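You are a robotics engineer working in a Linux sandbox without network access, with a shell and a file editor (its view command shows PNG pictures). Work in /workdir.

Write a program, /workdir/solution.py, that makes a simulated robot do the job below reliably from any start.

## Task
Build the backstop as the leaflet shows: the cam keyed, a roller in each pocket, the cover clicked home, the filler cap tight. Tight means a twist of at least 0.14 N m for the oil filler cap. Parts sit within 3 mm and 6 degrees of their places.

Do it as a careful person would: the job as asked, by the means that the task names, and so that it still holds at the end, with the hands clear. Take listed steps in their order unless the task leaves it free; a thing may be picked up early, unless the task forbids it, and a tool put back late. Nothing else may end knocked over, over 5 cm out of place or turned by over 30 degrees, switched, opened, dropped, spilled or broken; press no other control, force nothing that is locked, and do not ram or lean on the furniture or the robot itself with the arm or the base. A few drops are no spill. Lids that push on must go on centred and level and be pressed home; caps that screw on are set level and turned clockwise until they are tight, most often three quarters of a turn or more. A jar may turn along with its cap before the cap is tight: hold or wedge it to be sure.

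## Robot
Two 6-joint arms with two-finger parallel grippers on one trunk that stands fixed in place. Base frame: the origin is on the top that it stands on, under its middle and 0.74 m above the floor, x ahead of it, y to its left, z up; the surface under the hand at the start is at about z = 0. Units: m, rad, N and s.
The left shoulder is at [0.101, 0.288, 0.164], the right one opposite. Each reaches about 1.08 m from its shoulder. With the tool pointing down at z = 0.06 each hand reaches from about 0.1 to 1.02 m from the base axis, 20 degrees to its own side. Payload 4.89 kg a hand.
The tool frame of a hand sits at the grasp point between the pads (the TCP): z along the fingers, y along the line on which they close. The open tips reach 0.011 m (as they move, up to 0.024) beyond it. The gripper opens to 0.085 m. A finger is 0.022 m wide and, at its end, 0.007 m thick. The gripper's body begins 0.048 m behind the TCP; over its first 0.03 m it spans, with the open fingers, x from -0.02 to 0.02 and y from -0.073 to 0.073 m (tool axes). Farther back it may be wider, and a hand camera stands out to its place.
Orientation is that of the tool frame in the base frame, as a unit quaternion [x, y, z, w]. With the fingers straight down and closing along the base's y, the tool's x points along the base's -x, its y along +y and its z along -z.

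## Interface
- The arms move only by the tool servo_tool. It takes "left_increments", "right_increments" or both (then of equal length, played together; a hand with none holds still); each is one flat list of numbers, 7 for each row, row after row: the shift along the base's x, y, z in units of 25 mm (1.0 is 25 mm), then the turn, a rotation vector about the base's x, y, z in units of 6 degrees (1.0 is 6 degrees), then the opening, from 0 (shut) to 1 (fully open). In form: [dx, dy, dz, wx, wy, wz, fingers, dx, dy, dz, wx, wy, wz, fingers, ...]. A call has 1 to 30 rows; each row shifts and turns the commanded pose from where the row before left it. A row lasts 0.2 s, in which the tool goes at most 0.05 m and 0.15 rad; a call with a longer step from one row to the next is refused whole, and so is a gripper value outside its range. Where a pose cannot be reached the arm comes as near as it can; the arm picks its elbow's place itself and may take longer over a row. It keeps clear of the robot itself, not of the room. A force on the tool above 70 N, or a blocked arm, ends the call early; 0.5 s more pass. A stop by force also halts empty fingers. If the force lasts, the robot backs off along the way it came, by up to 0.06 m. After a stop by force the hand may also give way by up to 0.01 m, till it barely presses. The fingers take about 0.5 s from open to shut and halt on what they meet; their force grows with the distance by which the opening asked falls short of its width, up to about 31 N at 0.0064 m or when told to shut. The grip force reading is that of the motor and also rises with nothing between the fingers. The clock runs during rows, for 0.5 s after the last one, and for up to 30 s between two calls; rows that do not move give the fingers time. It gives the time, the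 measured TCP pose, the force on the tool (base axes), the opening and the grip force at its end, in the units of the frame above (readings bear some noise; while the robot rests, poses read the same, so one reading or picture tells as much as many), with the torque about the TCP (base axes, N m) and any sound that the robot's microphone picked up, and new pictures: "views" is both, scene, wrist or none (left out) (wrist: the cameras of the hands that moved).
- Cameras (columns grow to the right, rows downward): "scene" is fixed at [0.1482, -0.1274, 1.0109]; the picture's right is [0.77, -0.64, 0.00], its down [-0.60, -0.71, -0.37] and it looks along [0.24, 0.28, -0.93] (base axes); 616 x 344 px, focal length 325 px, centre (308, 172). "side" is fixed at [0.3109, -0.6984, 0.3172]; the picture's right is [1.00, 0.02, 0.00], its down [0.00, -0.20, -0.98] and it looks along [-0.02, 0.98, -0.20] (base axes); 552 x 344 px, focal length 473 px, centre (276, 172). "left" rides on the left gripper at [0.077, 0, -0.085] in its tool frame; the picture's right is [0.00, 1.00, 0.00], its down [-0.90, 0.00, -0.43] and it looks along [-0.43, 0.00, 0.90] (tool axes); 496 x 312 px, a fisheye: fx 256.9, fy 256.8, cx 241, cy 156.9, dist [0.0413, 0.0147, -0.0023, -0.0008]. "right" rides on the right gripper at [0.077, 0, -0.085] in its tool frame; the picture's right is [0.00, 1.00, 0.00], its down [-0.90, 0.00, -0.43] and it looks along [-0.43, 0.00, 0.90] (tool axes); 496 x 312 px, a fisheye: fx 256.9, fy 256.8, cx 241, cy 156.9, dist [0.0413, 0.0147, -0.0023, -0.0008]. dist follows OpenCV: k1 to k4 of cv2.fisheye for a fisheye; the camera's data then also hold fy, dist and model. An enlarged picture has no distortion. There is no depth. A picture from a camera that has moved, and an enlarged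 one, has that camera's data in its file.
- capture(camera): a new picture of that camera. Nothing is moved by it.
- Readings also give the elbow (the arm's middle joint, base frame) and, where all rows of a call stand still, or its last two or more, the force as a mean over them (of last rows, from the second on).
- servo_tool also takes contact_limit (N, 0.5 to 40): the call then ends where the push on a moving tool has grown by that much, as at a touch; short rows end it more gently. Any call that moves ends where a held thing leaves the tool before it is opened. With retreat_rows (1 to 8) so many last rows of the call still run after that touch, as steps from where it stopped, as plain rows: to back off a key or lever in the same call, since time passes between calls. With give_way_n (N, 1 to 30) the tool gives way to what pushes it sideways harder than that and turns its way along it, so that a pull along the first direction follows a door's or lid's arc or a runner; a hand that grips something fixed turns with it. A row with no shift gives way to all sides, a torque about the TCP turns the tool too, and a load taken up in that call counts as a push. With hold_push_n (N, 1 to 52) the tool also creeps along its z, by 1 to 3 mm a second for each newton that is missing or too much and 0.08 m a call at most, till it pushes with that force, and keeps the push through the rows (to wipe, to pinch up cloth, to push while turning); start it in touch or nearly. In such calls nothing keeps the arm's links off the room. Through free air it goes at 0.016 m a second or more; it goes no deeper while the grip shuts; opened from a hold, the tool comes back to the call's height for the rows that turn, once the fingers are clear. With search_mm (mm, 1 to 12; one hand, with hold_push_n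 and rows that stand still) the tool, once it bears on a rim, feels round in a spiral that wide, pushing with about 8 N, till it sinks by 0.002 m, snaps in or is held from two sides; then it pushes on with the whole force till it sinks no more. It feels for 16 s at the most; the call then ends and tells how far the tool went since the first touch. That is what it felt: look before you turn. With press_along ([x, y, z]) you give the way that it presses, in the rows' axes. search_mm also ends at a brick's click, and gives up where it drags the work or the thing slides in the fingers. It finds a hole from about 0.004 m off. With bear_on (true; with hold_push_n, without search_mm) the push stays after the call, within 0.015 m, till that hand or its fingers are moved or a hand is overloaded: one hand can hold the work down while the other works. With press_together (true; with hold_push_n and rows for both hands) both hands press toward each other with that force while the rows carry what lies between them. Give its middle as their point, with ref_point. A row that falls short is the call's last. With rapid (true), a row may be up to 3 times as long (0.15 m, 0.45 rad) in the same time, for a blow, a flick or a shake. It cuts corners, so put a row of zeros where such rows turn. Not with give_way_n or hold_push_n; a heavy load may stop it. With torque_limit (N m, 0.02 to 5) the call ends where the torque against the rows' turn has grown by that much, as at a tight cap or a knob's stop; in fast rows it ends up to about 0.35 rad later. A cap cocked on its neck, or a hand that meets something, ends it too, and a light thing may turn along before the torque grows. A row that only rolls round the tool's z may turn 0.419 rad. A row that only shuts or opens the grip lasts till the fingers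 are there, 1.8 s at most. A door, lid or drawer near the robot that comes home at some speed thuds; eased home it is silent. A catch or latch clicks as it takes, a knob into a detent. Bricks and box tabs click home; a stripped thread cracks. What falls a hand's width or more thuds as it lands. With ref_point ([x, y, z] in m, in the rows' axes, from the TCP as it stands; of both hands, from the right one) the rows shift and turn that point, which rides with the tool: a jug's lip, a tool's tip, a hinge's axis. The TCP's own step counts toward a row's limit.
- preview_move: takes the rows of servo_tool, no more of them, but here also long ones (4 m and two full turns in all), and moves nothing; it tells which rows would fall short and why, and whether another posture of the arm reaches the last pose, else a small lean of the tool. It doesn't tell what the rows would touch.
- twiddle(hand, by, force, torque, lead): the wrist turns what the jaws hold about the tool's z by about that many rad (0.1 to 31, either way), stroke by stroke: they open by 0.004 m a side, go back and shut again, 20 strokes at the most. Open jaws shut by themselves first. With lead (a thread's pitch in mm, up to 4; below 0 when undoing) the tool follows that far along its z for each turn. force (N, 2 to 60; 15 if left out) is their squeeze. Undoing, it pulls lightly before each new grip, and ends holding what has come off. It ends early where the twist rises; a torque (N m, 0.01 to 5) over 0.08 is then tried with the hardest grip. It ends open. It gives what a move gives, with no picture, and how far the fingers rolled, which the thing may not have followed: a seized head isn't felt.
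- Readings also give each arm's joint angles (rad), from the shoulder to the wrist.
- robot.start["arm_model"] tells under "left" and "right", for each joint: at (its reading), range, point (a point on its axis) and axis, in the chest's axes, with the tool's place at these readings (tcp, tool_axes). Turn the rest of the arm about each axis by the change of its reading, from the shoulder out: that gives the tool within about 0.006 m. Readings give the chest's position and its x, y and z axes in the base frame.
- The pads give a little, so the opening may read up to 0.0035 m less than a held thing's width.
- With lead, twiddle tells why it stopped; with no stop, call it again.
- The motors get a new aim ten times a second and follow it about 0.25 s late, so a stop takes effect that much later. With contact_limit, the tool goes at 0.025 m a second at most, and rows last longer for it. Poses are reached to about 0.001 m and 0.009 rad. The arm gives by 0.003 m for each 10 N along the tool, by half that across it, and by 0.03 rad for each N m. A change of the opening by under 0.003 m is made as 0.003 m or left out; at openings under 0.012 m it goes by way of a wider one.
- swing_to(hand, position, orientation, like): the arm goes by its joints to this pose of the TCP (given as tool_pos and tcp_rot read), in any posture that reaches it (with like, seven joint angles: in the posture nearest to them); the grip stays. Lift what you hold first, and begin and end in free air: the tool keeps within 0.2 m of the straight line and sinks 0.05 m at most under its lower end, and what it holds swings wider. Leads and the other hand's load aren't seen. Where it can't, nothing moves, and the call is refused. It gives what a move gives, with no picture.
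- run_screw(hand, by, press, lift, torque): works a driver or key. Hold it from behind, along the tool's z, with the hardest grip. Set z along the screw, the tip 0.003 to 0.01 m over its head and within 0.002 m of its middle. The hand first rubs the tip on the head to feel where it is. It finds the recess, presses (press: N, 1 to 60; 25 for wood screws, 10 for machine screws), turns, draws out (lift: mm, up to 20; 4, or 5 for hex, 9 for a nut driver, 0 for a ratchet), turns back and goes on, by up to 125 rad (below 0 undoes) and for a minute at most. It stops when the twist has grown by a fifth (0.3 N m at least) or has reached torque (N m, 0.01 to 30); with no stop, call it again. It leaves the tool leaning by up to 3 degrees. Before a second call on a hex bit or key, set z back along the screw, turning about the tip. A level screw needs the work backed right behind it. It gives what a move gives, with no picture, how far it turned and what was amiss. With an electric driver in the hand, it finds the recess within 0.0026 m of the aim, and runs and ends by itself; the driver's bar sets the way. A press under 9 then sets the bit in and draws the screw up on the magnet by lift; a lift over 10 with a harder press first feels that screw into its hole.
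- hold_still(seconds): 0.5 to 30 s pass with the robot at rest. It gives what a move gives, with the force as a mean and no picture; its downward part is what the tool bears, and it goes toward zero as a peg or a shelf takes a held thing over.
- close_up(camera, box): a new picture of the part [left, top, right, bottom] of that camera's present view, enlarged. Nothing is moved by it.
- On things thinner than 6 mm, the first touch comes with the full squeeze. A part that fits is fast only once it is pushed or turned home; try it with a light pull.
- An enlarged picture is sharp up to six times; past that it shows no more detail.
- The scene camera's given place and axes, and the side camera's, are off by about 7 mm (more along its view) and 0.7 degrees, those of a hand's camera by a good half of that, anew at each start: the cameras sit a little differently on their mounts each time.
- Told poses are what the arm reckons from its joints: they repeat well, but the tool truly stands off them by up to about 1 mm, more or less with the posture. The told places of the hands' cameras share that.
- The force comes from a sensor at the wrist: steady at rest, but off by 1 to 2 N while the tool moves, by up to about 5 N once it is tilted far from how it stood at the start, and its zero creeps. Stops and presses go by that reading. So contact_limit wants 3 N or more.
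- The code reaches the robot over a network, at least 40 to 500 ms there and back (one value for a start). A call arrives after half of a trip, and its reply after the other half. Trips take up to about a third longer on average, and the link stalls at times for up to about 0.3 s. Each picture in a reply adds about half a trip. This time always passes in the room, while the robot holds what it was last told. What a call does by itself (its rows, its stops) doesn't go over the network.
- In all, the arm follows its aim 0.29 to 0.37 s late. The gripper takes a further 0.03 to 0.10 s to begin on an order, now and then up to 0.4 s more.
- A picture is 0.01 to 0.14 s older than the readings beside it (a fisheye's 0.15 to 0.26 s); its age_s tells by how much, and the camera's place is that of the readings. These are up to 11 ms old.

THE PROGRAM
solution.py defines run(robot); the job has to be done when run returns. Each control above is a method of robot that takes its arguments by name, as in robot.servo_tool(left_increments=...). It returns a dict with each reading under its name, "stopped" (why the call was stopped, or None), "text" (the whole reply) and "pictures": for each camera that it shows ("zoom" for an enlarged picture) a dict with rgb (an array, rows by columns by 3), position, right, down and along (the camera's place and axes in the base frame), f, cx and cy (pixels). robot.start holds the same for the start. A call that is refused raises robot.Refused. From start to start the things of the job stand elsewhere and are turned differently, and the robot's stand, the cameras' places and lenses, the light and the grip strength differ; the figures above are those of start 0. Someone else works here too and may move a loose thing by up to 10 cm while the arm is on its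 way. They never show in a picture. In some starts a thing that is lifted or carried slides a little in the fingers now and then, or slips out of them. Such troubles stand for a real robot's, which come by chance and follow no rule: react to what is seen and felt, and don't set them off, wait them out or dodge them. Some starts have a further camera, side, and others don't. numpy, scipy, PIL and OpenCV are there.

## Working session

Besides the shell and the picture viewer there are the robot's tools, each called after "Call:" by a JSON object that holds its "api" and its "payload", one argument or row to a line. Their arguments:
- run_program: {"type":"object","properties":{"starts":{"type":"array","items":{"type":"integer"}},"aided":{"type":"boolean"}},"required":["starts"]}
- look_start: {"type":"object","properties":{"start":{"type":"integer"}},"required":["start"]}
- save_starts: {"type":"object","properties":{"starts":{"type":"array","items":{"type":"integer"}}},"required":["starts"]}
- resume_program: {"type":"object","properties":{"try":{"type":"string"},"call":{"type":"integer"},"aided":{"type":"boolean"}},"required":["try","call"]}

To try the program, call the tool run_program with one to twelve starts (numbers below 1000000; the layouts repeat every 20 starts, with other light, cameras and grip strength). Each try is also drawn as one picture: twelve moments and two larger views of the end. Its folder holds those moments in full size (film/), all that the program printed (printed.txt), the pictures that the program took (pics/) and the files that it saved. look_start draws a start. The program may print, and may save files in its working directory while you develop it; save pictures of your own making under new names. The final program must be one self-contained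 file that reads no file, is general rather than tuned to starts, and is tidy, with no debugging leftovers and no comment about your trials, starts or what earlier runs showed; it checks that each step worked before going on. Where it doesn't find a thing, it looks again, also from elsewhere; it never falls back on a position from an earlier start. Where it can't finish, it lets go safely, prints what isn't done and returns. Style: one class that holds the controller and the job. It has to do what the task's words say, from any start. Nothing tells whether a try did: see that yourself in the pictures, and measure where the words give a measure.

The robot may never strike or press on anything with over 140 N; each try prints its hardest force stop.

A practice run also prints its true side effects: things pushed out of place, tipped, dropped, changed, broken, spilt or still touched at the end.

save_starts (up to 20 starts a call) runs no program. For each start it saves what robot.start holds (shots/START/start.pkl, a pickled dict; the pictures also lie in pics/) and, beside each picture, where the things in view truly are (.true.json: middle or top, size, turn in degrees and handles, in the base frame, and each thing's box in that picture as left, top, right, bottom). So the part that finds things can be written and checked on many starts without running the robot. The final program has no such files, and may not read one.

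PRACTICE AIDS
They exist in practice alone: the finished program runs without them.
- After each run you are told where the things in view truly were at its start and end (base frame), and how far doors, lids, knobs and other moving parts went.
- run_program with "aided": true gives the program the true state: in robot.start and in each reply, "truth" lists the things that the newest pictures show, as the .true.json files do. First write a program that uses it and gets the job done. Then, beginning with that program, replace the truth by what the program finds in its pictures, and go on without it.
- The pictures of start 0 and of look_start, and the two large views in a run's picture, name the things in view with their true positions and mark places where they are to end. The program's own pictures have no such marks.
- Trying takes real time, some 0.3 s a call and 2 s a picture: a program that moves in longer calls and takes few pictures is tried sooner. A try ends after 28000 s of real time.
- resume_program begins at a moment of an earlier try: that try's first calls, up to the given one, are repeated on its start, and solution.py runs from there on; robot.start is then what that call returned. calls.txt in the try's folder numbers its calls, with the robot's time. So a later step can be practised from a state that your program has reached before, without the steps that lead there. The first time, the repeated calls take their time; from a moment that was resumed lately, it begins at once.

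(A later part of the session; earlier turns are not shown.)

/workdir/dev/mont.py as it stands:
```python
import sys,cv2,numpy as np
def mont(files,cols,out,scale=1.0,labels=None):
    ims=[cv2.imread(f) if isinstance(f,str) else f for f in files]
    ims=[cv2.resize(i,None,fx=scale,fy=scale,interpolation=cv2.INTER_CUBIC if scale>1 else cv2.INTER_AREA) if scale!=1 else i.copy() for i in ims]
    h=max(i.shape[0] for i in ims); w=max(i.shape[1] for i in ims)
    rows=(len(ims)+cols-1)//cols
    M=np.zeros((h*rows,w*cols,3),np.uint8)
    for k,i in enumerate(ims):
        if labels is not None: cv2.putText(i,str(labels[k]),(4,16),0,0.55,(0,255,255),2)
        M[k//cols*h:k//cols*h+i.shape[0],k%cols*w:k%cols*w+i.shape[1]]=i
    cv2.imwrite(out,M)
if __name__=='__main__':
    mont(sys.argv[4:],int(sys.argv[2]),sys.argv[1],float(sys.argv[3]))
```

View /workdir/dev/a.png

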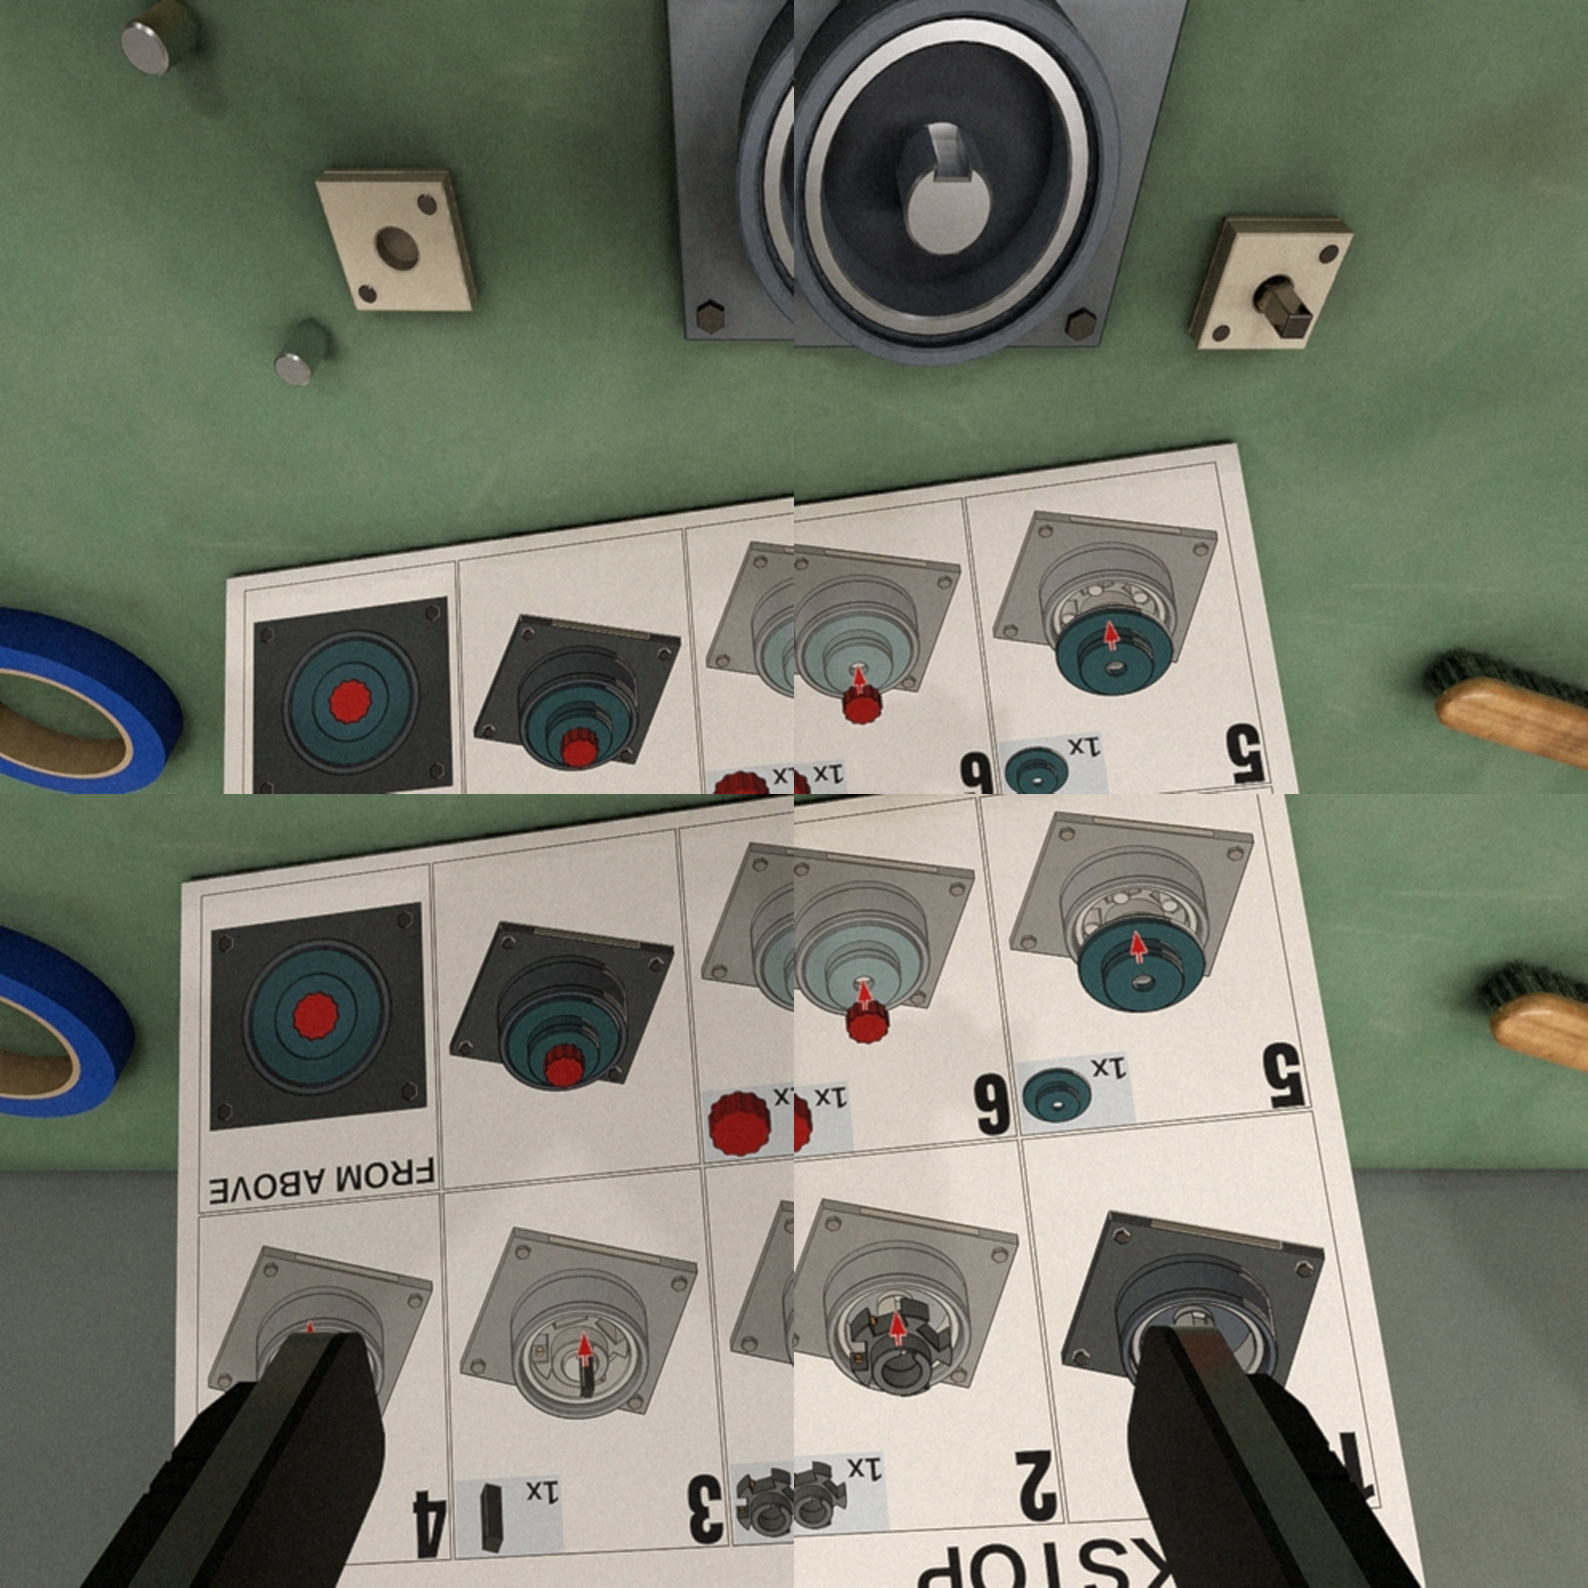

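View /workdir/dev/b.png

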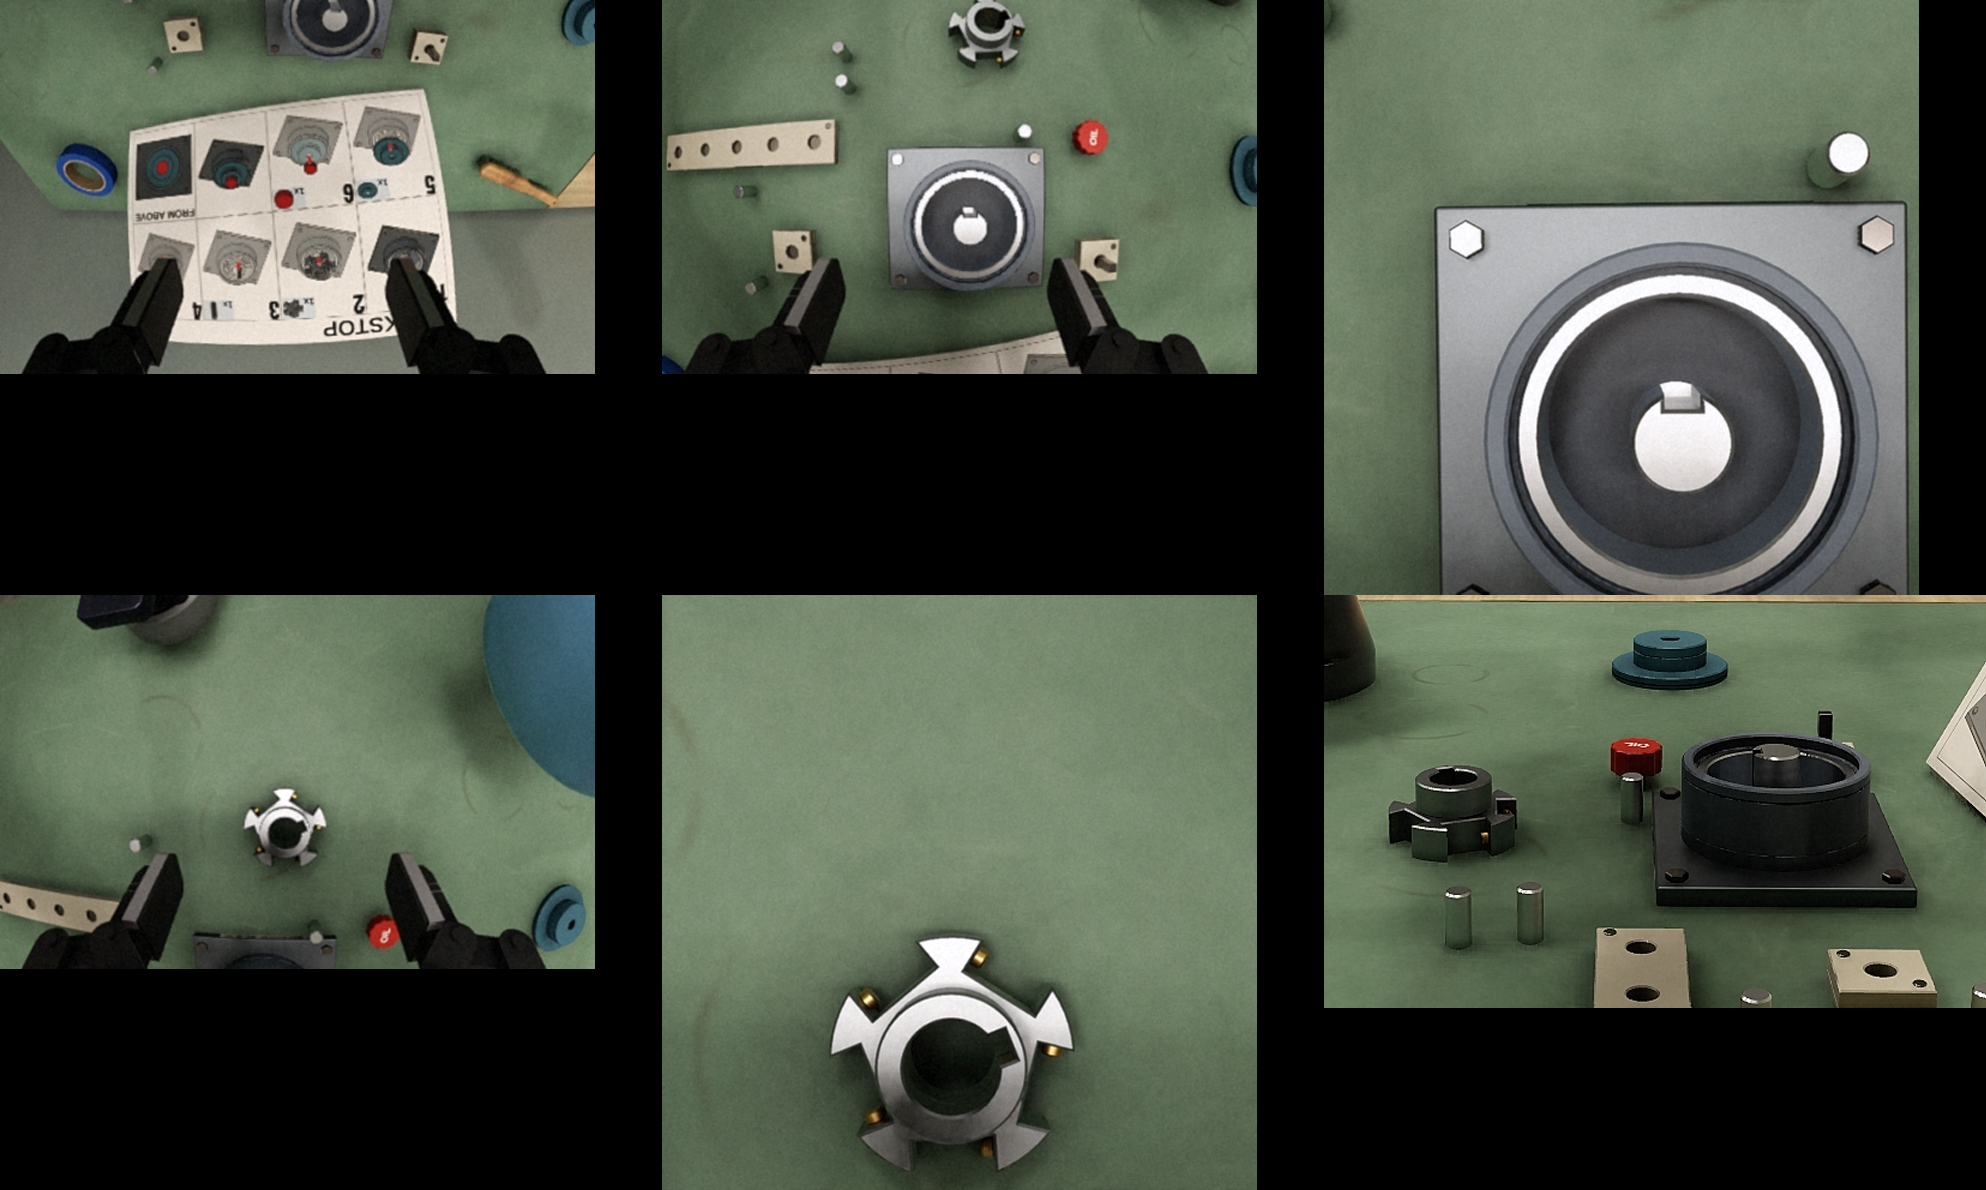

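```bash
cd /workdir; cat > dev/base.py <<'E'
import numpy as np, cv2, pickle
from scipy.spatial.transform import Rotation as Rot
DOWN = Rot.from_quat([0,1,0,0])
CAM_P = np.array([0.077,0,-0.085])
def ori(yaw=0, tilt=0):
    """tilt>0: fingers lean toward the camera side, so the camera looks more straight down"""
    return Rot.from_euler('z',yaw,degrees=True)*Rot.from_euler('y',tilt,degrees=True)*DOWN
class Dev:
    def __init__(s, robot):
        s.r=robot; s.st=robot.start; s.op={'left':1.0,'right':1.0}; s.n=0; s.log=[]
        for h in s.op: s.op[h]=min(1,s.st[h+'_opening']/0.085)
    def pos(s,h): return np.array(s.st[h+'_tool_pos'])
    def rot(s,h): return Rot.from_quat(s.st[h+'_tcp_rot'])
    def move(s,h,pos=None,R=None,op=None,v=0.03,w=0.12,rest=1,**kw):
        if op is not None: s.op[h]=op
        d=np.zeros(3) if pos is None else np.array(pos)-s.pos(h)
        a=np.zeros(3) if R is None else (R*s.rot(h).inv()).as_rotvec()
        return s.rel(h,d,a,v,w,rest,**kw)
    def rel(s,h,d,a=np.zeros(3),v=0.03,w=0.12,rest=1,**kw):
        d=np.array(d,float); a=np.array(a,float)
        n=int(max(1,np.ceil(np.linalg.norm(d)/v),np.ceil(np.linalg.norm(a)/w)))
        rows=[list(d/n/0.025)+list(a/n/np.radians(6))+[s.op[h]]]*n+[[0]*6+[s.op[h]]]*rest
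        for i in range(0,len(rows),30):
            s.st=s.r.servo_tool(**{h+'_increments':[float(x) for x in sum(rows[i:i+30],[])]},**kw)
            if s.st['stopped']: print('STOPPED',s.st['stopped']); break
        return s.st
    def grip(s,h,op):
        s.op[h]=op; return s.rel(h,[0,0,0],rest=1)
    def show(s,h,tag=''):
        st=s.st; print(tag,st['clock'],st[h+'_tool_pos'],st[h+'_tcp_rot'],'F',st[h+'_ft_force'],'T',st[h+'_torque'],'op',st[h+'_opening'],st[h+'_grip_force'],st['stopped'],{k:v for k,v in st.items() if 'sound' in k})
    def view(s,h,pt,dist,yaw=0,lean=0):
        """camera looks at pt from dist, its axis leaning by lean from the vertical"""
        R=ori(yaw,25.4-lean); along=R.apply([-0.429,0,0.903])
        s.move(h,np.array(pt)-along*dist-R.apply(CAM_P),R,rest=2)
        s.st=s.r.hold_still(seconds=0.5)
    def save(s,p,h,tag):
        p=dict(p); p['tag']=tag; p['hand']=h
        if h in s.op: p['tool_pos']=s.st[h+'_tool_pos']; p['tool_rot']=s.st[h+'_tcp_rot']; p['opening']=s.st[h+'_opening']; p['joints']=s.st[h+'_joint angles']
        pickle.dump(p,open(f'v{s.n:03d}_{tag}.pkl','wb')); s.n+=1; return p
    def cap(s,h,tag):
        r=s.r.capture(camera=h); return s.save(r['pictures'][h],h,tag)
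    def zoom(s,h,pt,size,tag):
        """close-up round pt, size = box side in px"""
        if h in s.op:
            R=s.rot(h); c=s.pos(h)+R.apply(CAM_P); M=R.apply([[0,1,0],[-0.903,0,-0.429],[-0.429,0,0.903]])
            q=M@(np.array(pt)-c); r=np.hypot(q[0],q[1]); th=np.arctan2(r,q[2]); td=th*(1+0.0413*th**2+0.0147*th**4)
            u=241+256.9*td*q[0]/max(r,1e-9); v=156.9+256.9*td*q[1]/max(r,1e-9); W,H=496,312
        else:
            p=s.r.start['pictures'][h]; q=np.array([p['right'],p['down'],p['along']])@(np.array(pt)-p['position'])
            u=p['cx']+p['f']*q[0]/q[2]; v=p['cy']+p['f']*q[1]/q[2]; H,W=p['rgb'].shape[:2]
        u=np.clip(u,size/2,W-size/2); v=np.clip(v,size/2,H-size/2)
        r=s.r.close_up(camera=h,box=[int(u-size/2),int(v-size/2),int(u+size/2),int(v+size/2)])
        return s.save(r['pictures']['zoom'],h,tag)
E
cat > dev/e2.py <<'E'
def run(robot):
    d=Dev(robot); print(robot.start.keys())
    H=[0.40,0.08,0.04]
    d.move('left',[0.45,0.5,0.33]); d.move('right',[0.40,0.0,0.30])
    h='right'
    for yaw,lean,dist in [(0,0,0.19),(0,25.4,0.19),(0,25.4,0.16),(0,45,0.19),(60,25.4,0.19),(-60,25.4,0.19),(-90,0,0.19),(0,0,0.3)]:
        d.view(h,H,dist,yaw,lean); d.show(h,'view')
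        d.zoom(h,H,int(0.125/dist*257),'housing')
        if lean in(45,) or dist==0.16 or (lean==0 and yaw==0 and dist<0.2):
            d.zoom(h,H,70,'shaft'); d.zoom(h,np.array(H)+[0.0,0.04,0],70,'rim'); d.zoom(h,np.array(H)+[0.04,0.0,0],70,'rim')
    for name,pt,sz in [('cam',[0.223,0.116,0.017],0.085),('cap',[0.32,0.204,0.012],0.045),('key',[0.43,0.215,0.022],0.06),('roller',[0.238,-0.015,0.013],0.04)]:
        d.move(h,d.pos(h)*[1,1,0]+[0,0,0.15])
        for yaw,lean,dist in [(0,0,0.17),(0,25.4,0.18),(0,50,0.22)]:
            d.view(h,pt,dist,yaw,lean); d.zoom(h,pt,max(60,int(sz/dist*257)),name)
    d.move(h,[0.35,-0.25,0.3],ori())
    for name,pt,sz in [('cam',[0.223,0.116,0.017],60),('cap',[0.32,0.204,0.012],60),('housing',[0.40,0.08,0.03],90),('cover',[0.346,0.44,0.014],60)]:
        d.zoom('side',pt,sz,'side'+name)
    h='left'
    for yaw,lean,dist in [(0,0,0.17),(0,25.4,0.18),(0,50,0.22)]:
        pt=[0.346,0.44,0.014]; d.view(h,pt,dist,yaw,lean); d.zoom(h,pt,int(0.1/dist*257),'cover')
    # small steps
    d.move(h,[0.35,0.3,0.2],ori()); d.show(h)
    for s in ([0.0002,0,0],)*5+([-0.0002,0,0],)*5+([0,0.0003,0],)*4+([0,-0.0003,0],)*4+([0,0,0],)*2:
        d.rel(h,s,rest=1); d.show(h,str(s))
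    for op in (0.7,0.5,0.3,0.15,0):
        d.grip(h,op); d.show(h,str(op)); d.cap(h,'fingers')
E
cat dev/base.py dev/e2.py > solution.py
```

```text
(no output)
```

Call:
{"api": "run_program", "payload": {
  "starts": [0],
  "aided": true
}}

```text
start 0: the program ran to its end; ended at 125 s after 120 calls; force stops 0; side effects: none; picture: runs/003_start0/film.png
truly, at the start (base frame, m): star cam middle [0.223, 0.116, 0.017], turned -158.0 degrees; black shaft key middle [0.43, 0.215, 0.022], turned -90.0 degrees; clutch roller middle [0.317, 0.142, 0.013], turned -21.0 degrees; clutch roller middle [0.364, -0.114, 0.013], turned -168.0 degrees; clutch roller middle [0.454, -0.109, 0.013], turned 81.0 degrees; clutch roller middle [0.238, -0.015, 0.013], turned -175.0 degrees; clutch roller middle [0.27, -0.01, 0.013], turned 18.0 degrees; backstop cover middle [0.346, 0.44, 0.014], turned -85.0 degrees; oil filler cap middle [0.32, 0.204, 0.012], turned 171.0 degrees; backstop leaflet middle [0.622, 0.038, 0.133], turned -80.0 degrees; wire brush middle [0.66, 0.495, 0.02], turned -110.0 degrees; masking tape middle [0.64, -0.305, 0.013], turned -90.0 degrees
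truly, at the end (base frame, m): star cam middle [0.223, 0.116, 0.017], turned -158.0 degrees; black shaft key middle [0.43, 0.215, 0.022], turned -90.0 degrees; clutch roller middle [0.317, 0.142, 0.013], turned -21.0 degrees; clutch roller middle [0.364, -0.114, 0.013], turned -168.0 degrees; clutch roller middle [0.454, -0.109, 0.013], turned 81.0 degrees; clutch roller middle [0.238, -0.015, 0.013], turned -175.0 degrees; clutch roller middle [0.27, -0.01, 0.013], turned 18.0 degrees; backstop cover middle [0.346, 0.44, 0.014], turned -85.0 degrees; oil filler cap middle [0.32, 0.204, 0.012], turned 171.0 degrees; wire brush middle [0.66, 0.495, 0.02], turned -110.0 degrees; backstop leaflet middle [0.622, 0.038, 0.133], turned -80.0 degrees; masking tape middle [0.64, -0.305, 0.013], turned -90.0 degrees
0.3007, 0.1998] [-0.002, 1.0, 0.001, 0.001] F [0.4, 0.0, -0.2] T [0.02, 0.06, 0.02] op 0.0851 0.0 None {}
[-0.0002, 0, 0] 104.7 [0.3498, 0.3007, 0.1998] [-0.002, 1.0, 0.001, 0.001] F [0.5, -0.6, 0.1] T [0.1, 0.08, 0.01] op 0.0851 0.1 None {}
[-0.0002, 0, 0] 105.8 [0.3498, 0.3007, 0.1998] [-0.002, 1.0, 0.001, 0.001] F [0.7, -0.3, -0.3] T [0.05, 0.11, 0.02] op 0.0851 0.0 None {}
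[-0.0002, 0, 0] 106.8 [0.3498, 0.3007, 0.1998] [-0.002, 1.0, 0.001, 0.001] F [0.2, -0.2, 0.2] T [0.05, 0.02, 0.01] op 0.0851 0.0 None {}
[0, 0.0003, 0] 107.9 [0.3498, 0.3007, 0.1998] [-0.002, 1.0, 0.001, 0.001] F [0.3, -0.4, 0.0] T [0.07, 0.05, 0.02] op 0.0851 0.0 None {}
[0, 0.0003, 0] 109.0 [0.3498, 0.3007, 0.1998] [-0.002, 1.0, 0.001, 0.001] F [0.6, -0.4, -0.1] T [0.08, 0.08, 0.01] op 0.0851 0.1 None {}
[0, 0.0003, 0] 110.1 [0.3495, 0.3021, 0.1997] [-0.002, 1.0, 0.001, 0.001] F [0.2, 0.0, 0.4] T [0.02, 0.03, 0.01] op 0.0851 0.0 None {}
[0, 0.0003, 0] 111.1 [0.3495, 0.3021, 0.1997] [-0.002, 1.0, 0.001, 0.001] F [0.4, 0.3, 0.0] T [-0.04, 0.07, 0.01] op 0.0851 0.0 None {}
[0, -0.0003, 0] 112.2 [0.3495, 0.3021, 0.1997] [-0.002, 1.0, 0.001, 0.001] F [0.3, 0.0, 0.5] T [0.01, 0.05, 0.01] op 0.0851 0.1 None {}
[0, -0.0003, 0] 113.3 [0.3495, 0.3021, 0.1997] [-0.002, 1.0, 0.001, 0.001] F [0.3, 0.1, 0.2] T [0.0, 0.05, 0.01] op 0.0851 0.1 None {}
[0, -0.0003, 0] 114.4 [0.3498, 0.3009, 0.1998] [-0.002, 1.0, 0.001, 0.001] F [-0.4, 0.3, 0.8] T [-0.03, -0.04, 0.0] op 0.0851 0.0 None {}
[0, -0.0003, 0] 115.5 [0.3498, 0.3009, 0.1998] [-0.002, 1.0, 0.001, 0.001] F [-0.6, 0.0, 0.2] T [0.03, -0.08, 0.01] op 0.0851 0.0 None {}
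[0, 0, 0] 116.5 [0.3498, 0.3009, 0.1998] [-0.002, 1.0, 0.001, 0.001] F [-0.6, 0.2, 0.5] T [-0.01, -0.07, 0.01] op 0.0851 0.1 None {}
[0, 0, 0] 117.6 [0.3498, 0.3009, 0.1998] [-0.002, 1.0, 0.001, 0.001] F [-0.6, 0.1, 0.3] T [0.02, -0.08, 0.01] op 0.0851 0.0 None {}
0.7 118.9 [0.3498, 0.3009, 0.1998] [-0.002, 1.0, 0.001, 0.001] F [-0.1, 0.3, 0.4] T [-0.01, 0.0, 0.01] op 0.0591 0.1 None {}
0.5 120.3 [0.3498, 0.3009, 0.1998] [-0.002, 1.0, 0.001, 0.001] F [-0.3, 0.1, 0.5] T [0.01, -0.03, 0.01] op 0.0423 0.2 None {}
0.3 121.7 [0.3498, 0.3009, 0.1998] [-0.002, 1.0, 0.001, 0.001] F [-0.1, -0.1, 0.7] T [0.04, 0.0, 0.01] op 0.0252 0.0 None {}
0.15 123.0 [0.3498, 0.3009, 0.1998] [-0.002, 1.0, 0.001, 0.001] F [-0.5, -0.1, 0.3] T [0.04, -0.05, 0.01] op 0.0123 0.1 None {}
0 124.5 [0.3498, 0.3009, 0.1998] [-0.002, 1.0, 0.001, 0.001] F [-0.8, 0.3, 0.7] T [-0.02, -0.09, 0.02] op 0.0 22.4 None {}
```

```bash
cd /workdir; R=runs/003_start0; ls $R; head -30 $R/printed.txt; cat > dev/show.py <<'E'
import sys,glob,pickle,cv2
sys.path.insert(0,'/workdir/dev')
from mont import mont
def show(files,cols,out,scale):
    ps=[pickle.load(open(f,'rb')) for f in files]
    mont([cv2.cvtColor(p['rgb'],cv2.COLOR_RGB2BGR) for p in ps],cols,out,scale,[f.split('/')[-1][:-4] for f in files])
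if __name__=='__main__': show(sys.argv[4:],int(sys.argv[2]),sys.argv[1],float(sys.argv[3]))
E
python3 dev/show.py dev/a.png 4 1 $(ls $R/v*.pkl | head -16); python3 dev/show.py dev/b.png 4 1 $(ls $R/v*.pkl | tail -n +17 | head -16); python3 dev/show.py dev/c.png 4 1 $(ls $R/v*.pkl | tail -n +33)
```

```text
calls.txt
film
film.png
pics
printed.txt
solution.py
v000_housing.pkl
v001_shaft.pkl
v002_rim.pkl
v003_rim.pkl
v004_housing.pkl
v005_housing.pkl
v006_shaft.pkl
v007_rim.pkl
v008_rim.pkl
v009_housing.pkl
v010_shaft.pkl
v011_rim.pkl
v012_rim.pkl
v013_housing.pkl
v014_housing.pkl
v015_housing.pkl
v016_housing.pkl
v017_cam.pkl
v018_cam.pkl
v019_cam.pkl
v020_cap.pkl
v021_cap.pkl
v022_cap.pkl
v023_key.pkl
v024_key.pkl
v025_key.pkl
v026_roller.pkl
v027_roller.pkl
v028_roller.pkl
v029_sidecam.pkl
v030_sidecap.pkl
v031_sidehousing.pkl
v032_sidecover.pkl
v033_cover.pkl
v034_cover.pkl
v035_cover.pkl
v036_fingers.pkl
v037_fingers.pkl
v038_fingers.pkl
v039_fingers.pkl
v040_fingers.pkl
dict_keys(['stopped', 'text', 'clock', 'left_tool_pos', 'left_tcp_rot', 'left_ft_force', 'left_torque', 'left_opening', 'left_grip_force', 'left_joint angles', 'left_elbow', 'right_tool_pos', 'right_tcp_rot', 'right_ft_force', 'right_torque', 'right_opening', 'right_grip_force', 'right_joint angles', 'right_elbow', 'chest position', 'chest axes', 'truth', 'pictures', 'arm_model'])
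view 7.3 [0.4328, 0.0795, 0.1201] [-0.002, 0.976, 0.001, -0.219] F [0.0, 0.2, 0.6] T [-0.04, -0.05, 0.03] op 0.0851 0.1 None {}
view 10.8 [0.3961, 0.0796, 0.1267] [0.001, 1.0, -0.001, -0.001] F [0.7, -0.3, -0.1] T [0.04, 0.09, 0.0] op 0.0851 0.0 None {}
view 13.3 [0.4076, 0.08, 0.0989] [0.001, 1.0, -0.001, -0.001] F [0.5, -0.4, 0.0] T [0.06, 0.07, 0.02] op 0.0851 0.0 None {}
view 16.5 [0.3673, 0.0801, 0.1202] [0.001, 0.986, 0.002, 0.17] F [-0.2, -0.4, -0.4] T [0.06, -0.04, 0.01] op 0.0851 0.0 None {}
view 21.2 [0.3975, 0.0766, 0.1261] [-0.501, 0.866, -0.001, 0.002] F [-0.3, -0.1, 0.1] T [0.0, -0.05, 0.0] op 0.0851 0.1 None {}
view 27.1 [0.3975, 0.0832, 0.1261] [0.5, 0.866, 0.0, 0.001] F [-0.2, -0.3, -0.3] T [0.04, -0.03, 0.0] op 0.0851 0.0 None {}
view 30.6 [0.3998, 0.0478, 0.12] [0.687, 0.692, 0.156, -0.155] F [0.8, 0.1, 0.6] T [-0.06, 0.07, 0.06] op 0.0851 0.0 None {}
view 35.6 [0.4332, 0.0797, 0.2305] [0.003, 0.975, 0.001, -0.221] F [1.2, -0.2, 0.1] T [0.01, 0.14, 0.0] op 0.0851 0.0 None {}
 96.0 [0.3496, 0.3009, 0.1996] [-0.002, 1.0, 0.001, 0.001] F [0.0, -0.2, -0.7] T [0.02, 0.01, 0.01] op 0.0851 0.1 None {}
[0.0002, 0, 0] 97.1 [0.3496, 0.3009, 0.1996] [-0.002, 1.0, 0.001, 0.001] F [0.2, -0.4, 0.0] T [0.06, 0.03, 0.0] op 0.0851 0.0 None {}
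[0.0002, 0, 0] 98.2 [0.3496, 0.3009, 0.1996] [-0.002, 1.0, 0.001, 0.001] F [-0.2, -0.8, 0.2] T [0.11, -0.03, 0.01] op 0.0851 0.1 None {}
[0.0002, 0, 0] 99.3 [0.3496, 0.3009, 0.1996] [-0.002, 1.0, 0.001, 0.001] F [0.1, -0.2, -0.2] T [0.03, 0.02, 0.01] op 0.0851 0.1 None {}
[0.0002, 0, 0] 100.3 [0.3496, 0.3009, 0.1996] [-0.002, 1.0, 0.001, 0.001] F [0.4, -0.5, -0.3] T [0.08, 0.06, 0.0] op 0.0851 0.1 None {}
[0.0002, 0, 0] 101.4 [0.3513, 0.301, 0.2] [-0.002, 1.0, 0.001, 0.001] F [-0.2, -0.1, -0.1] T [0.03, -0.03, 0.0] op 0.0851 0.1 None {}
[-0.0002, 0, 0] 102.5 [0.3512, 0.301, 0.2] [-0.002, 1.0, 0.001, 0.001] F [-0.5, -0.4, 0.3] T [0.06, -0.09, 0.0] op 0.0851 0.1 None {}
[-0.0002, 0, 0] 103.6 [0.3498, 0.3007, 0.1998] [-0.002, 1.0, 0.001, 0.001] F [0.4, 0.0, -0.2] T [0.02, 0.06, 0.02] op 0.0851 0.0 None {}
[-0.0002, 0, 0] 104.7 [0.3498, 0.3007, 0.1998] [-0.002, 1.0, 0.001, 0.001] F [0.5, -0.6, 0.1] T [0.1, 0.08, 0.01] op 0.0851 0.1 None {}
[-0.0002, 0, 0] 105.8 [0.3498, 0.3007, 0.1998] [-0.002, 1.0, 0.001, 0.001] F [0.7, -0.3, -0.3] T [0.05, 0.11, 0.02] op 0.0851 0.0 None {}
[-0.0002, 0, 0] 106.8 [0.3498, 0.3007, 0.1998] [-0.002, 1.0, 0.001, 0.001] F [0.2, -0.2, 0.2] T [0.05, 0.02, 0.01] op 0.0851 0.0 None {}
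[0, 0.0003, 0] 107.9 [0.3498, 0.3007, 0.1998] [-0.002, 1.0, 0.001, 0.001] F [0.3, -0.4, 0.0] T [0.07, 0.05, 0.02] op 0.0851 0.0 None {}
[0, 0.0003, 0] 109.0 [0.3498, 0.3007, 0.1998] [-0.002, 1.0, 0.001, 0.001] F [0.6, -0.4, -0.1] T [0.08, 0.08, 0.01] op 0.0851 0.1 None {}
[0, 0.0003, 0] 110.1 [0.3495, 0.3021, 0.1997] [-0.002, 1.0, 0.001, 0.001] F [0.2, 0.0, 0.4] T [0.02, 0.03, 0.01] op 0.0851 0.0 None {}
[0, 0.0003, 0] 111.1 [0.3495, 0.3021, 0.1997] [-0.002, 1.0, 0.001, 0.001] F [0.4, 0.3, 0.0] T [-0.04, 0.07, 0.01] op 0.0851 0.0 None {}
[0, -0.0003, 0] 112.2 [0.3495, 0.3021, 0.1997] [-0.002, 1.0, 0.001, 0.001] F [0.3, 0.0, 0.5] T [0.01, 0.05, 0.01] op 0.0851 0.1 None {}
[0, -0.0003, 0] 113.3 [0.3495, 0.3021, 0.1997] [-0.002, 1.0, 0.001, 0.001] F [0.3, 0.1, 0.2] T [0.0, 0.05, 0.01] op 0.0851 0.1 None {}
[0, -0.0003, 0] 114.4 [0.3498, 0.3009, 0.1998] [-0.002, 1.0, 0.001, 0.001] F [-0.4, 0.3, 0.8] T [-0.03, -0.04, 0.0] op 0.0851 0.0 None {}
[0, -0.0003, 0] 115.5 [0.3498, 0.3009, 0.1998] [-0.002, 1.0, 0.001, 0.001] F [-0.6, 0.0, 0.2] T [0.03, -0.08, 0.01] op 0.0851 0.0 None {}
[0, 0, 0] 116.5 [0.3498, 0.3009, 0.1998] [-0.002, 1.0, 0.001, 0.001] F [-0.6, 0.2, 0.5] T [-0.01, -0.07, 0.01] op 0.0851 0.1 None {}
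[0, 0, 0] 117.6 [0.3498, 0.3009, 0.1998] [-0.002, 1.0, 0.001, 0.001] F [-0.6, 0.1, 0.3] T [0.02, -0.08, 0.01] op 0.0851 0.0 None {}
```

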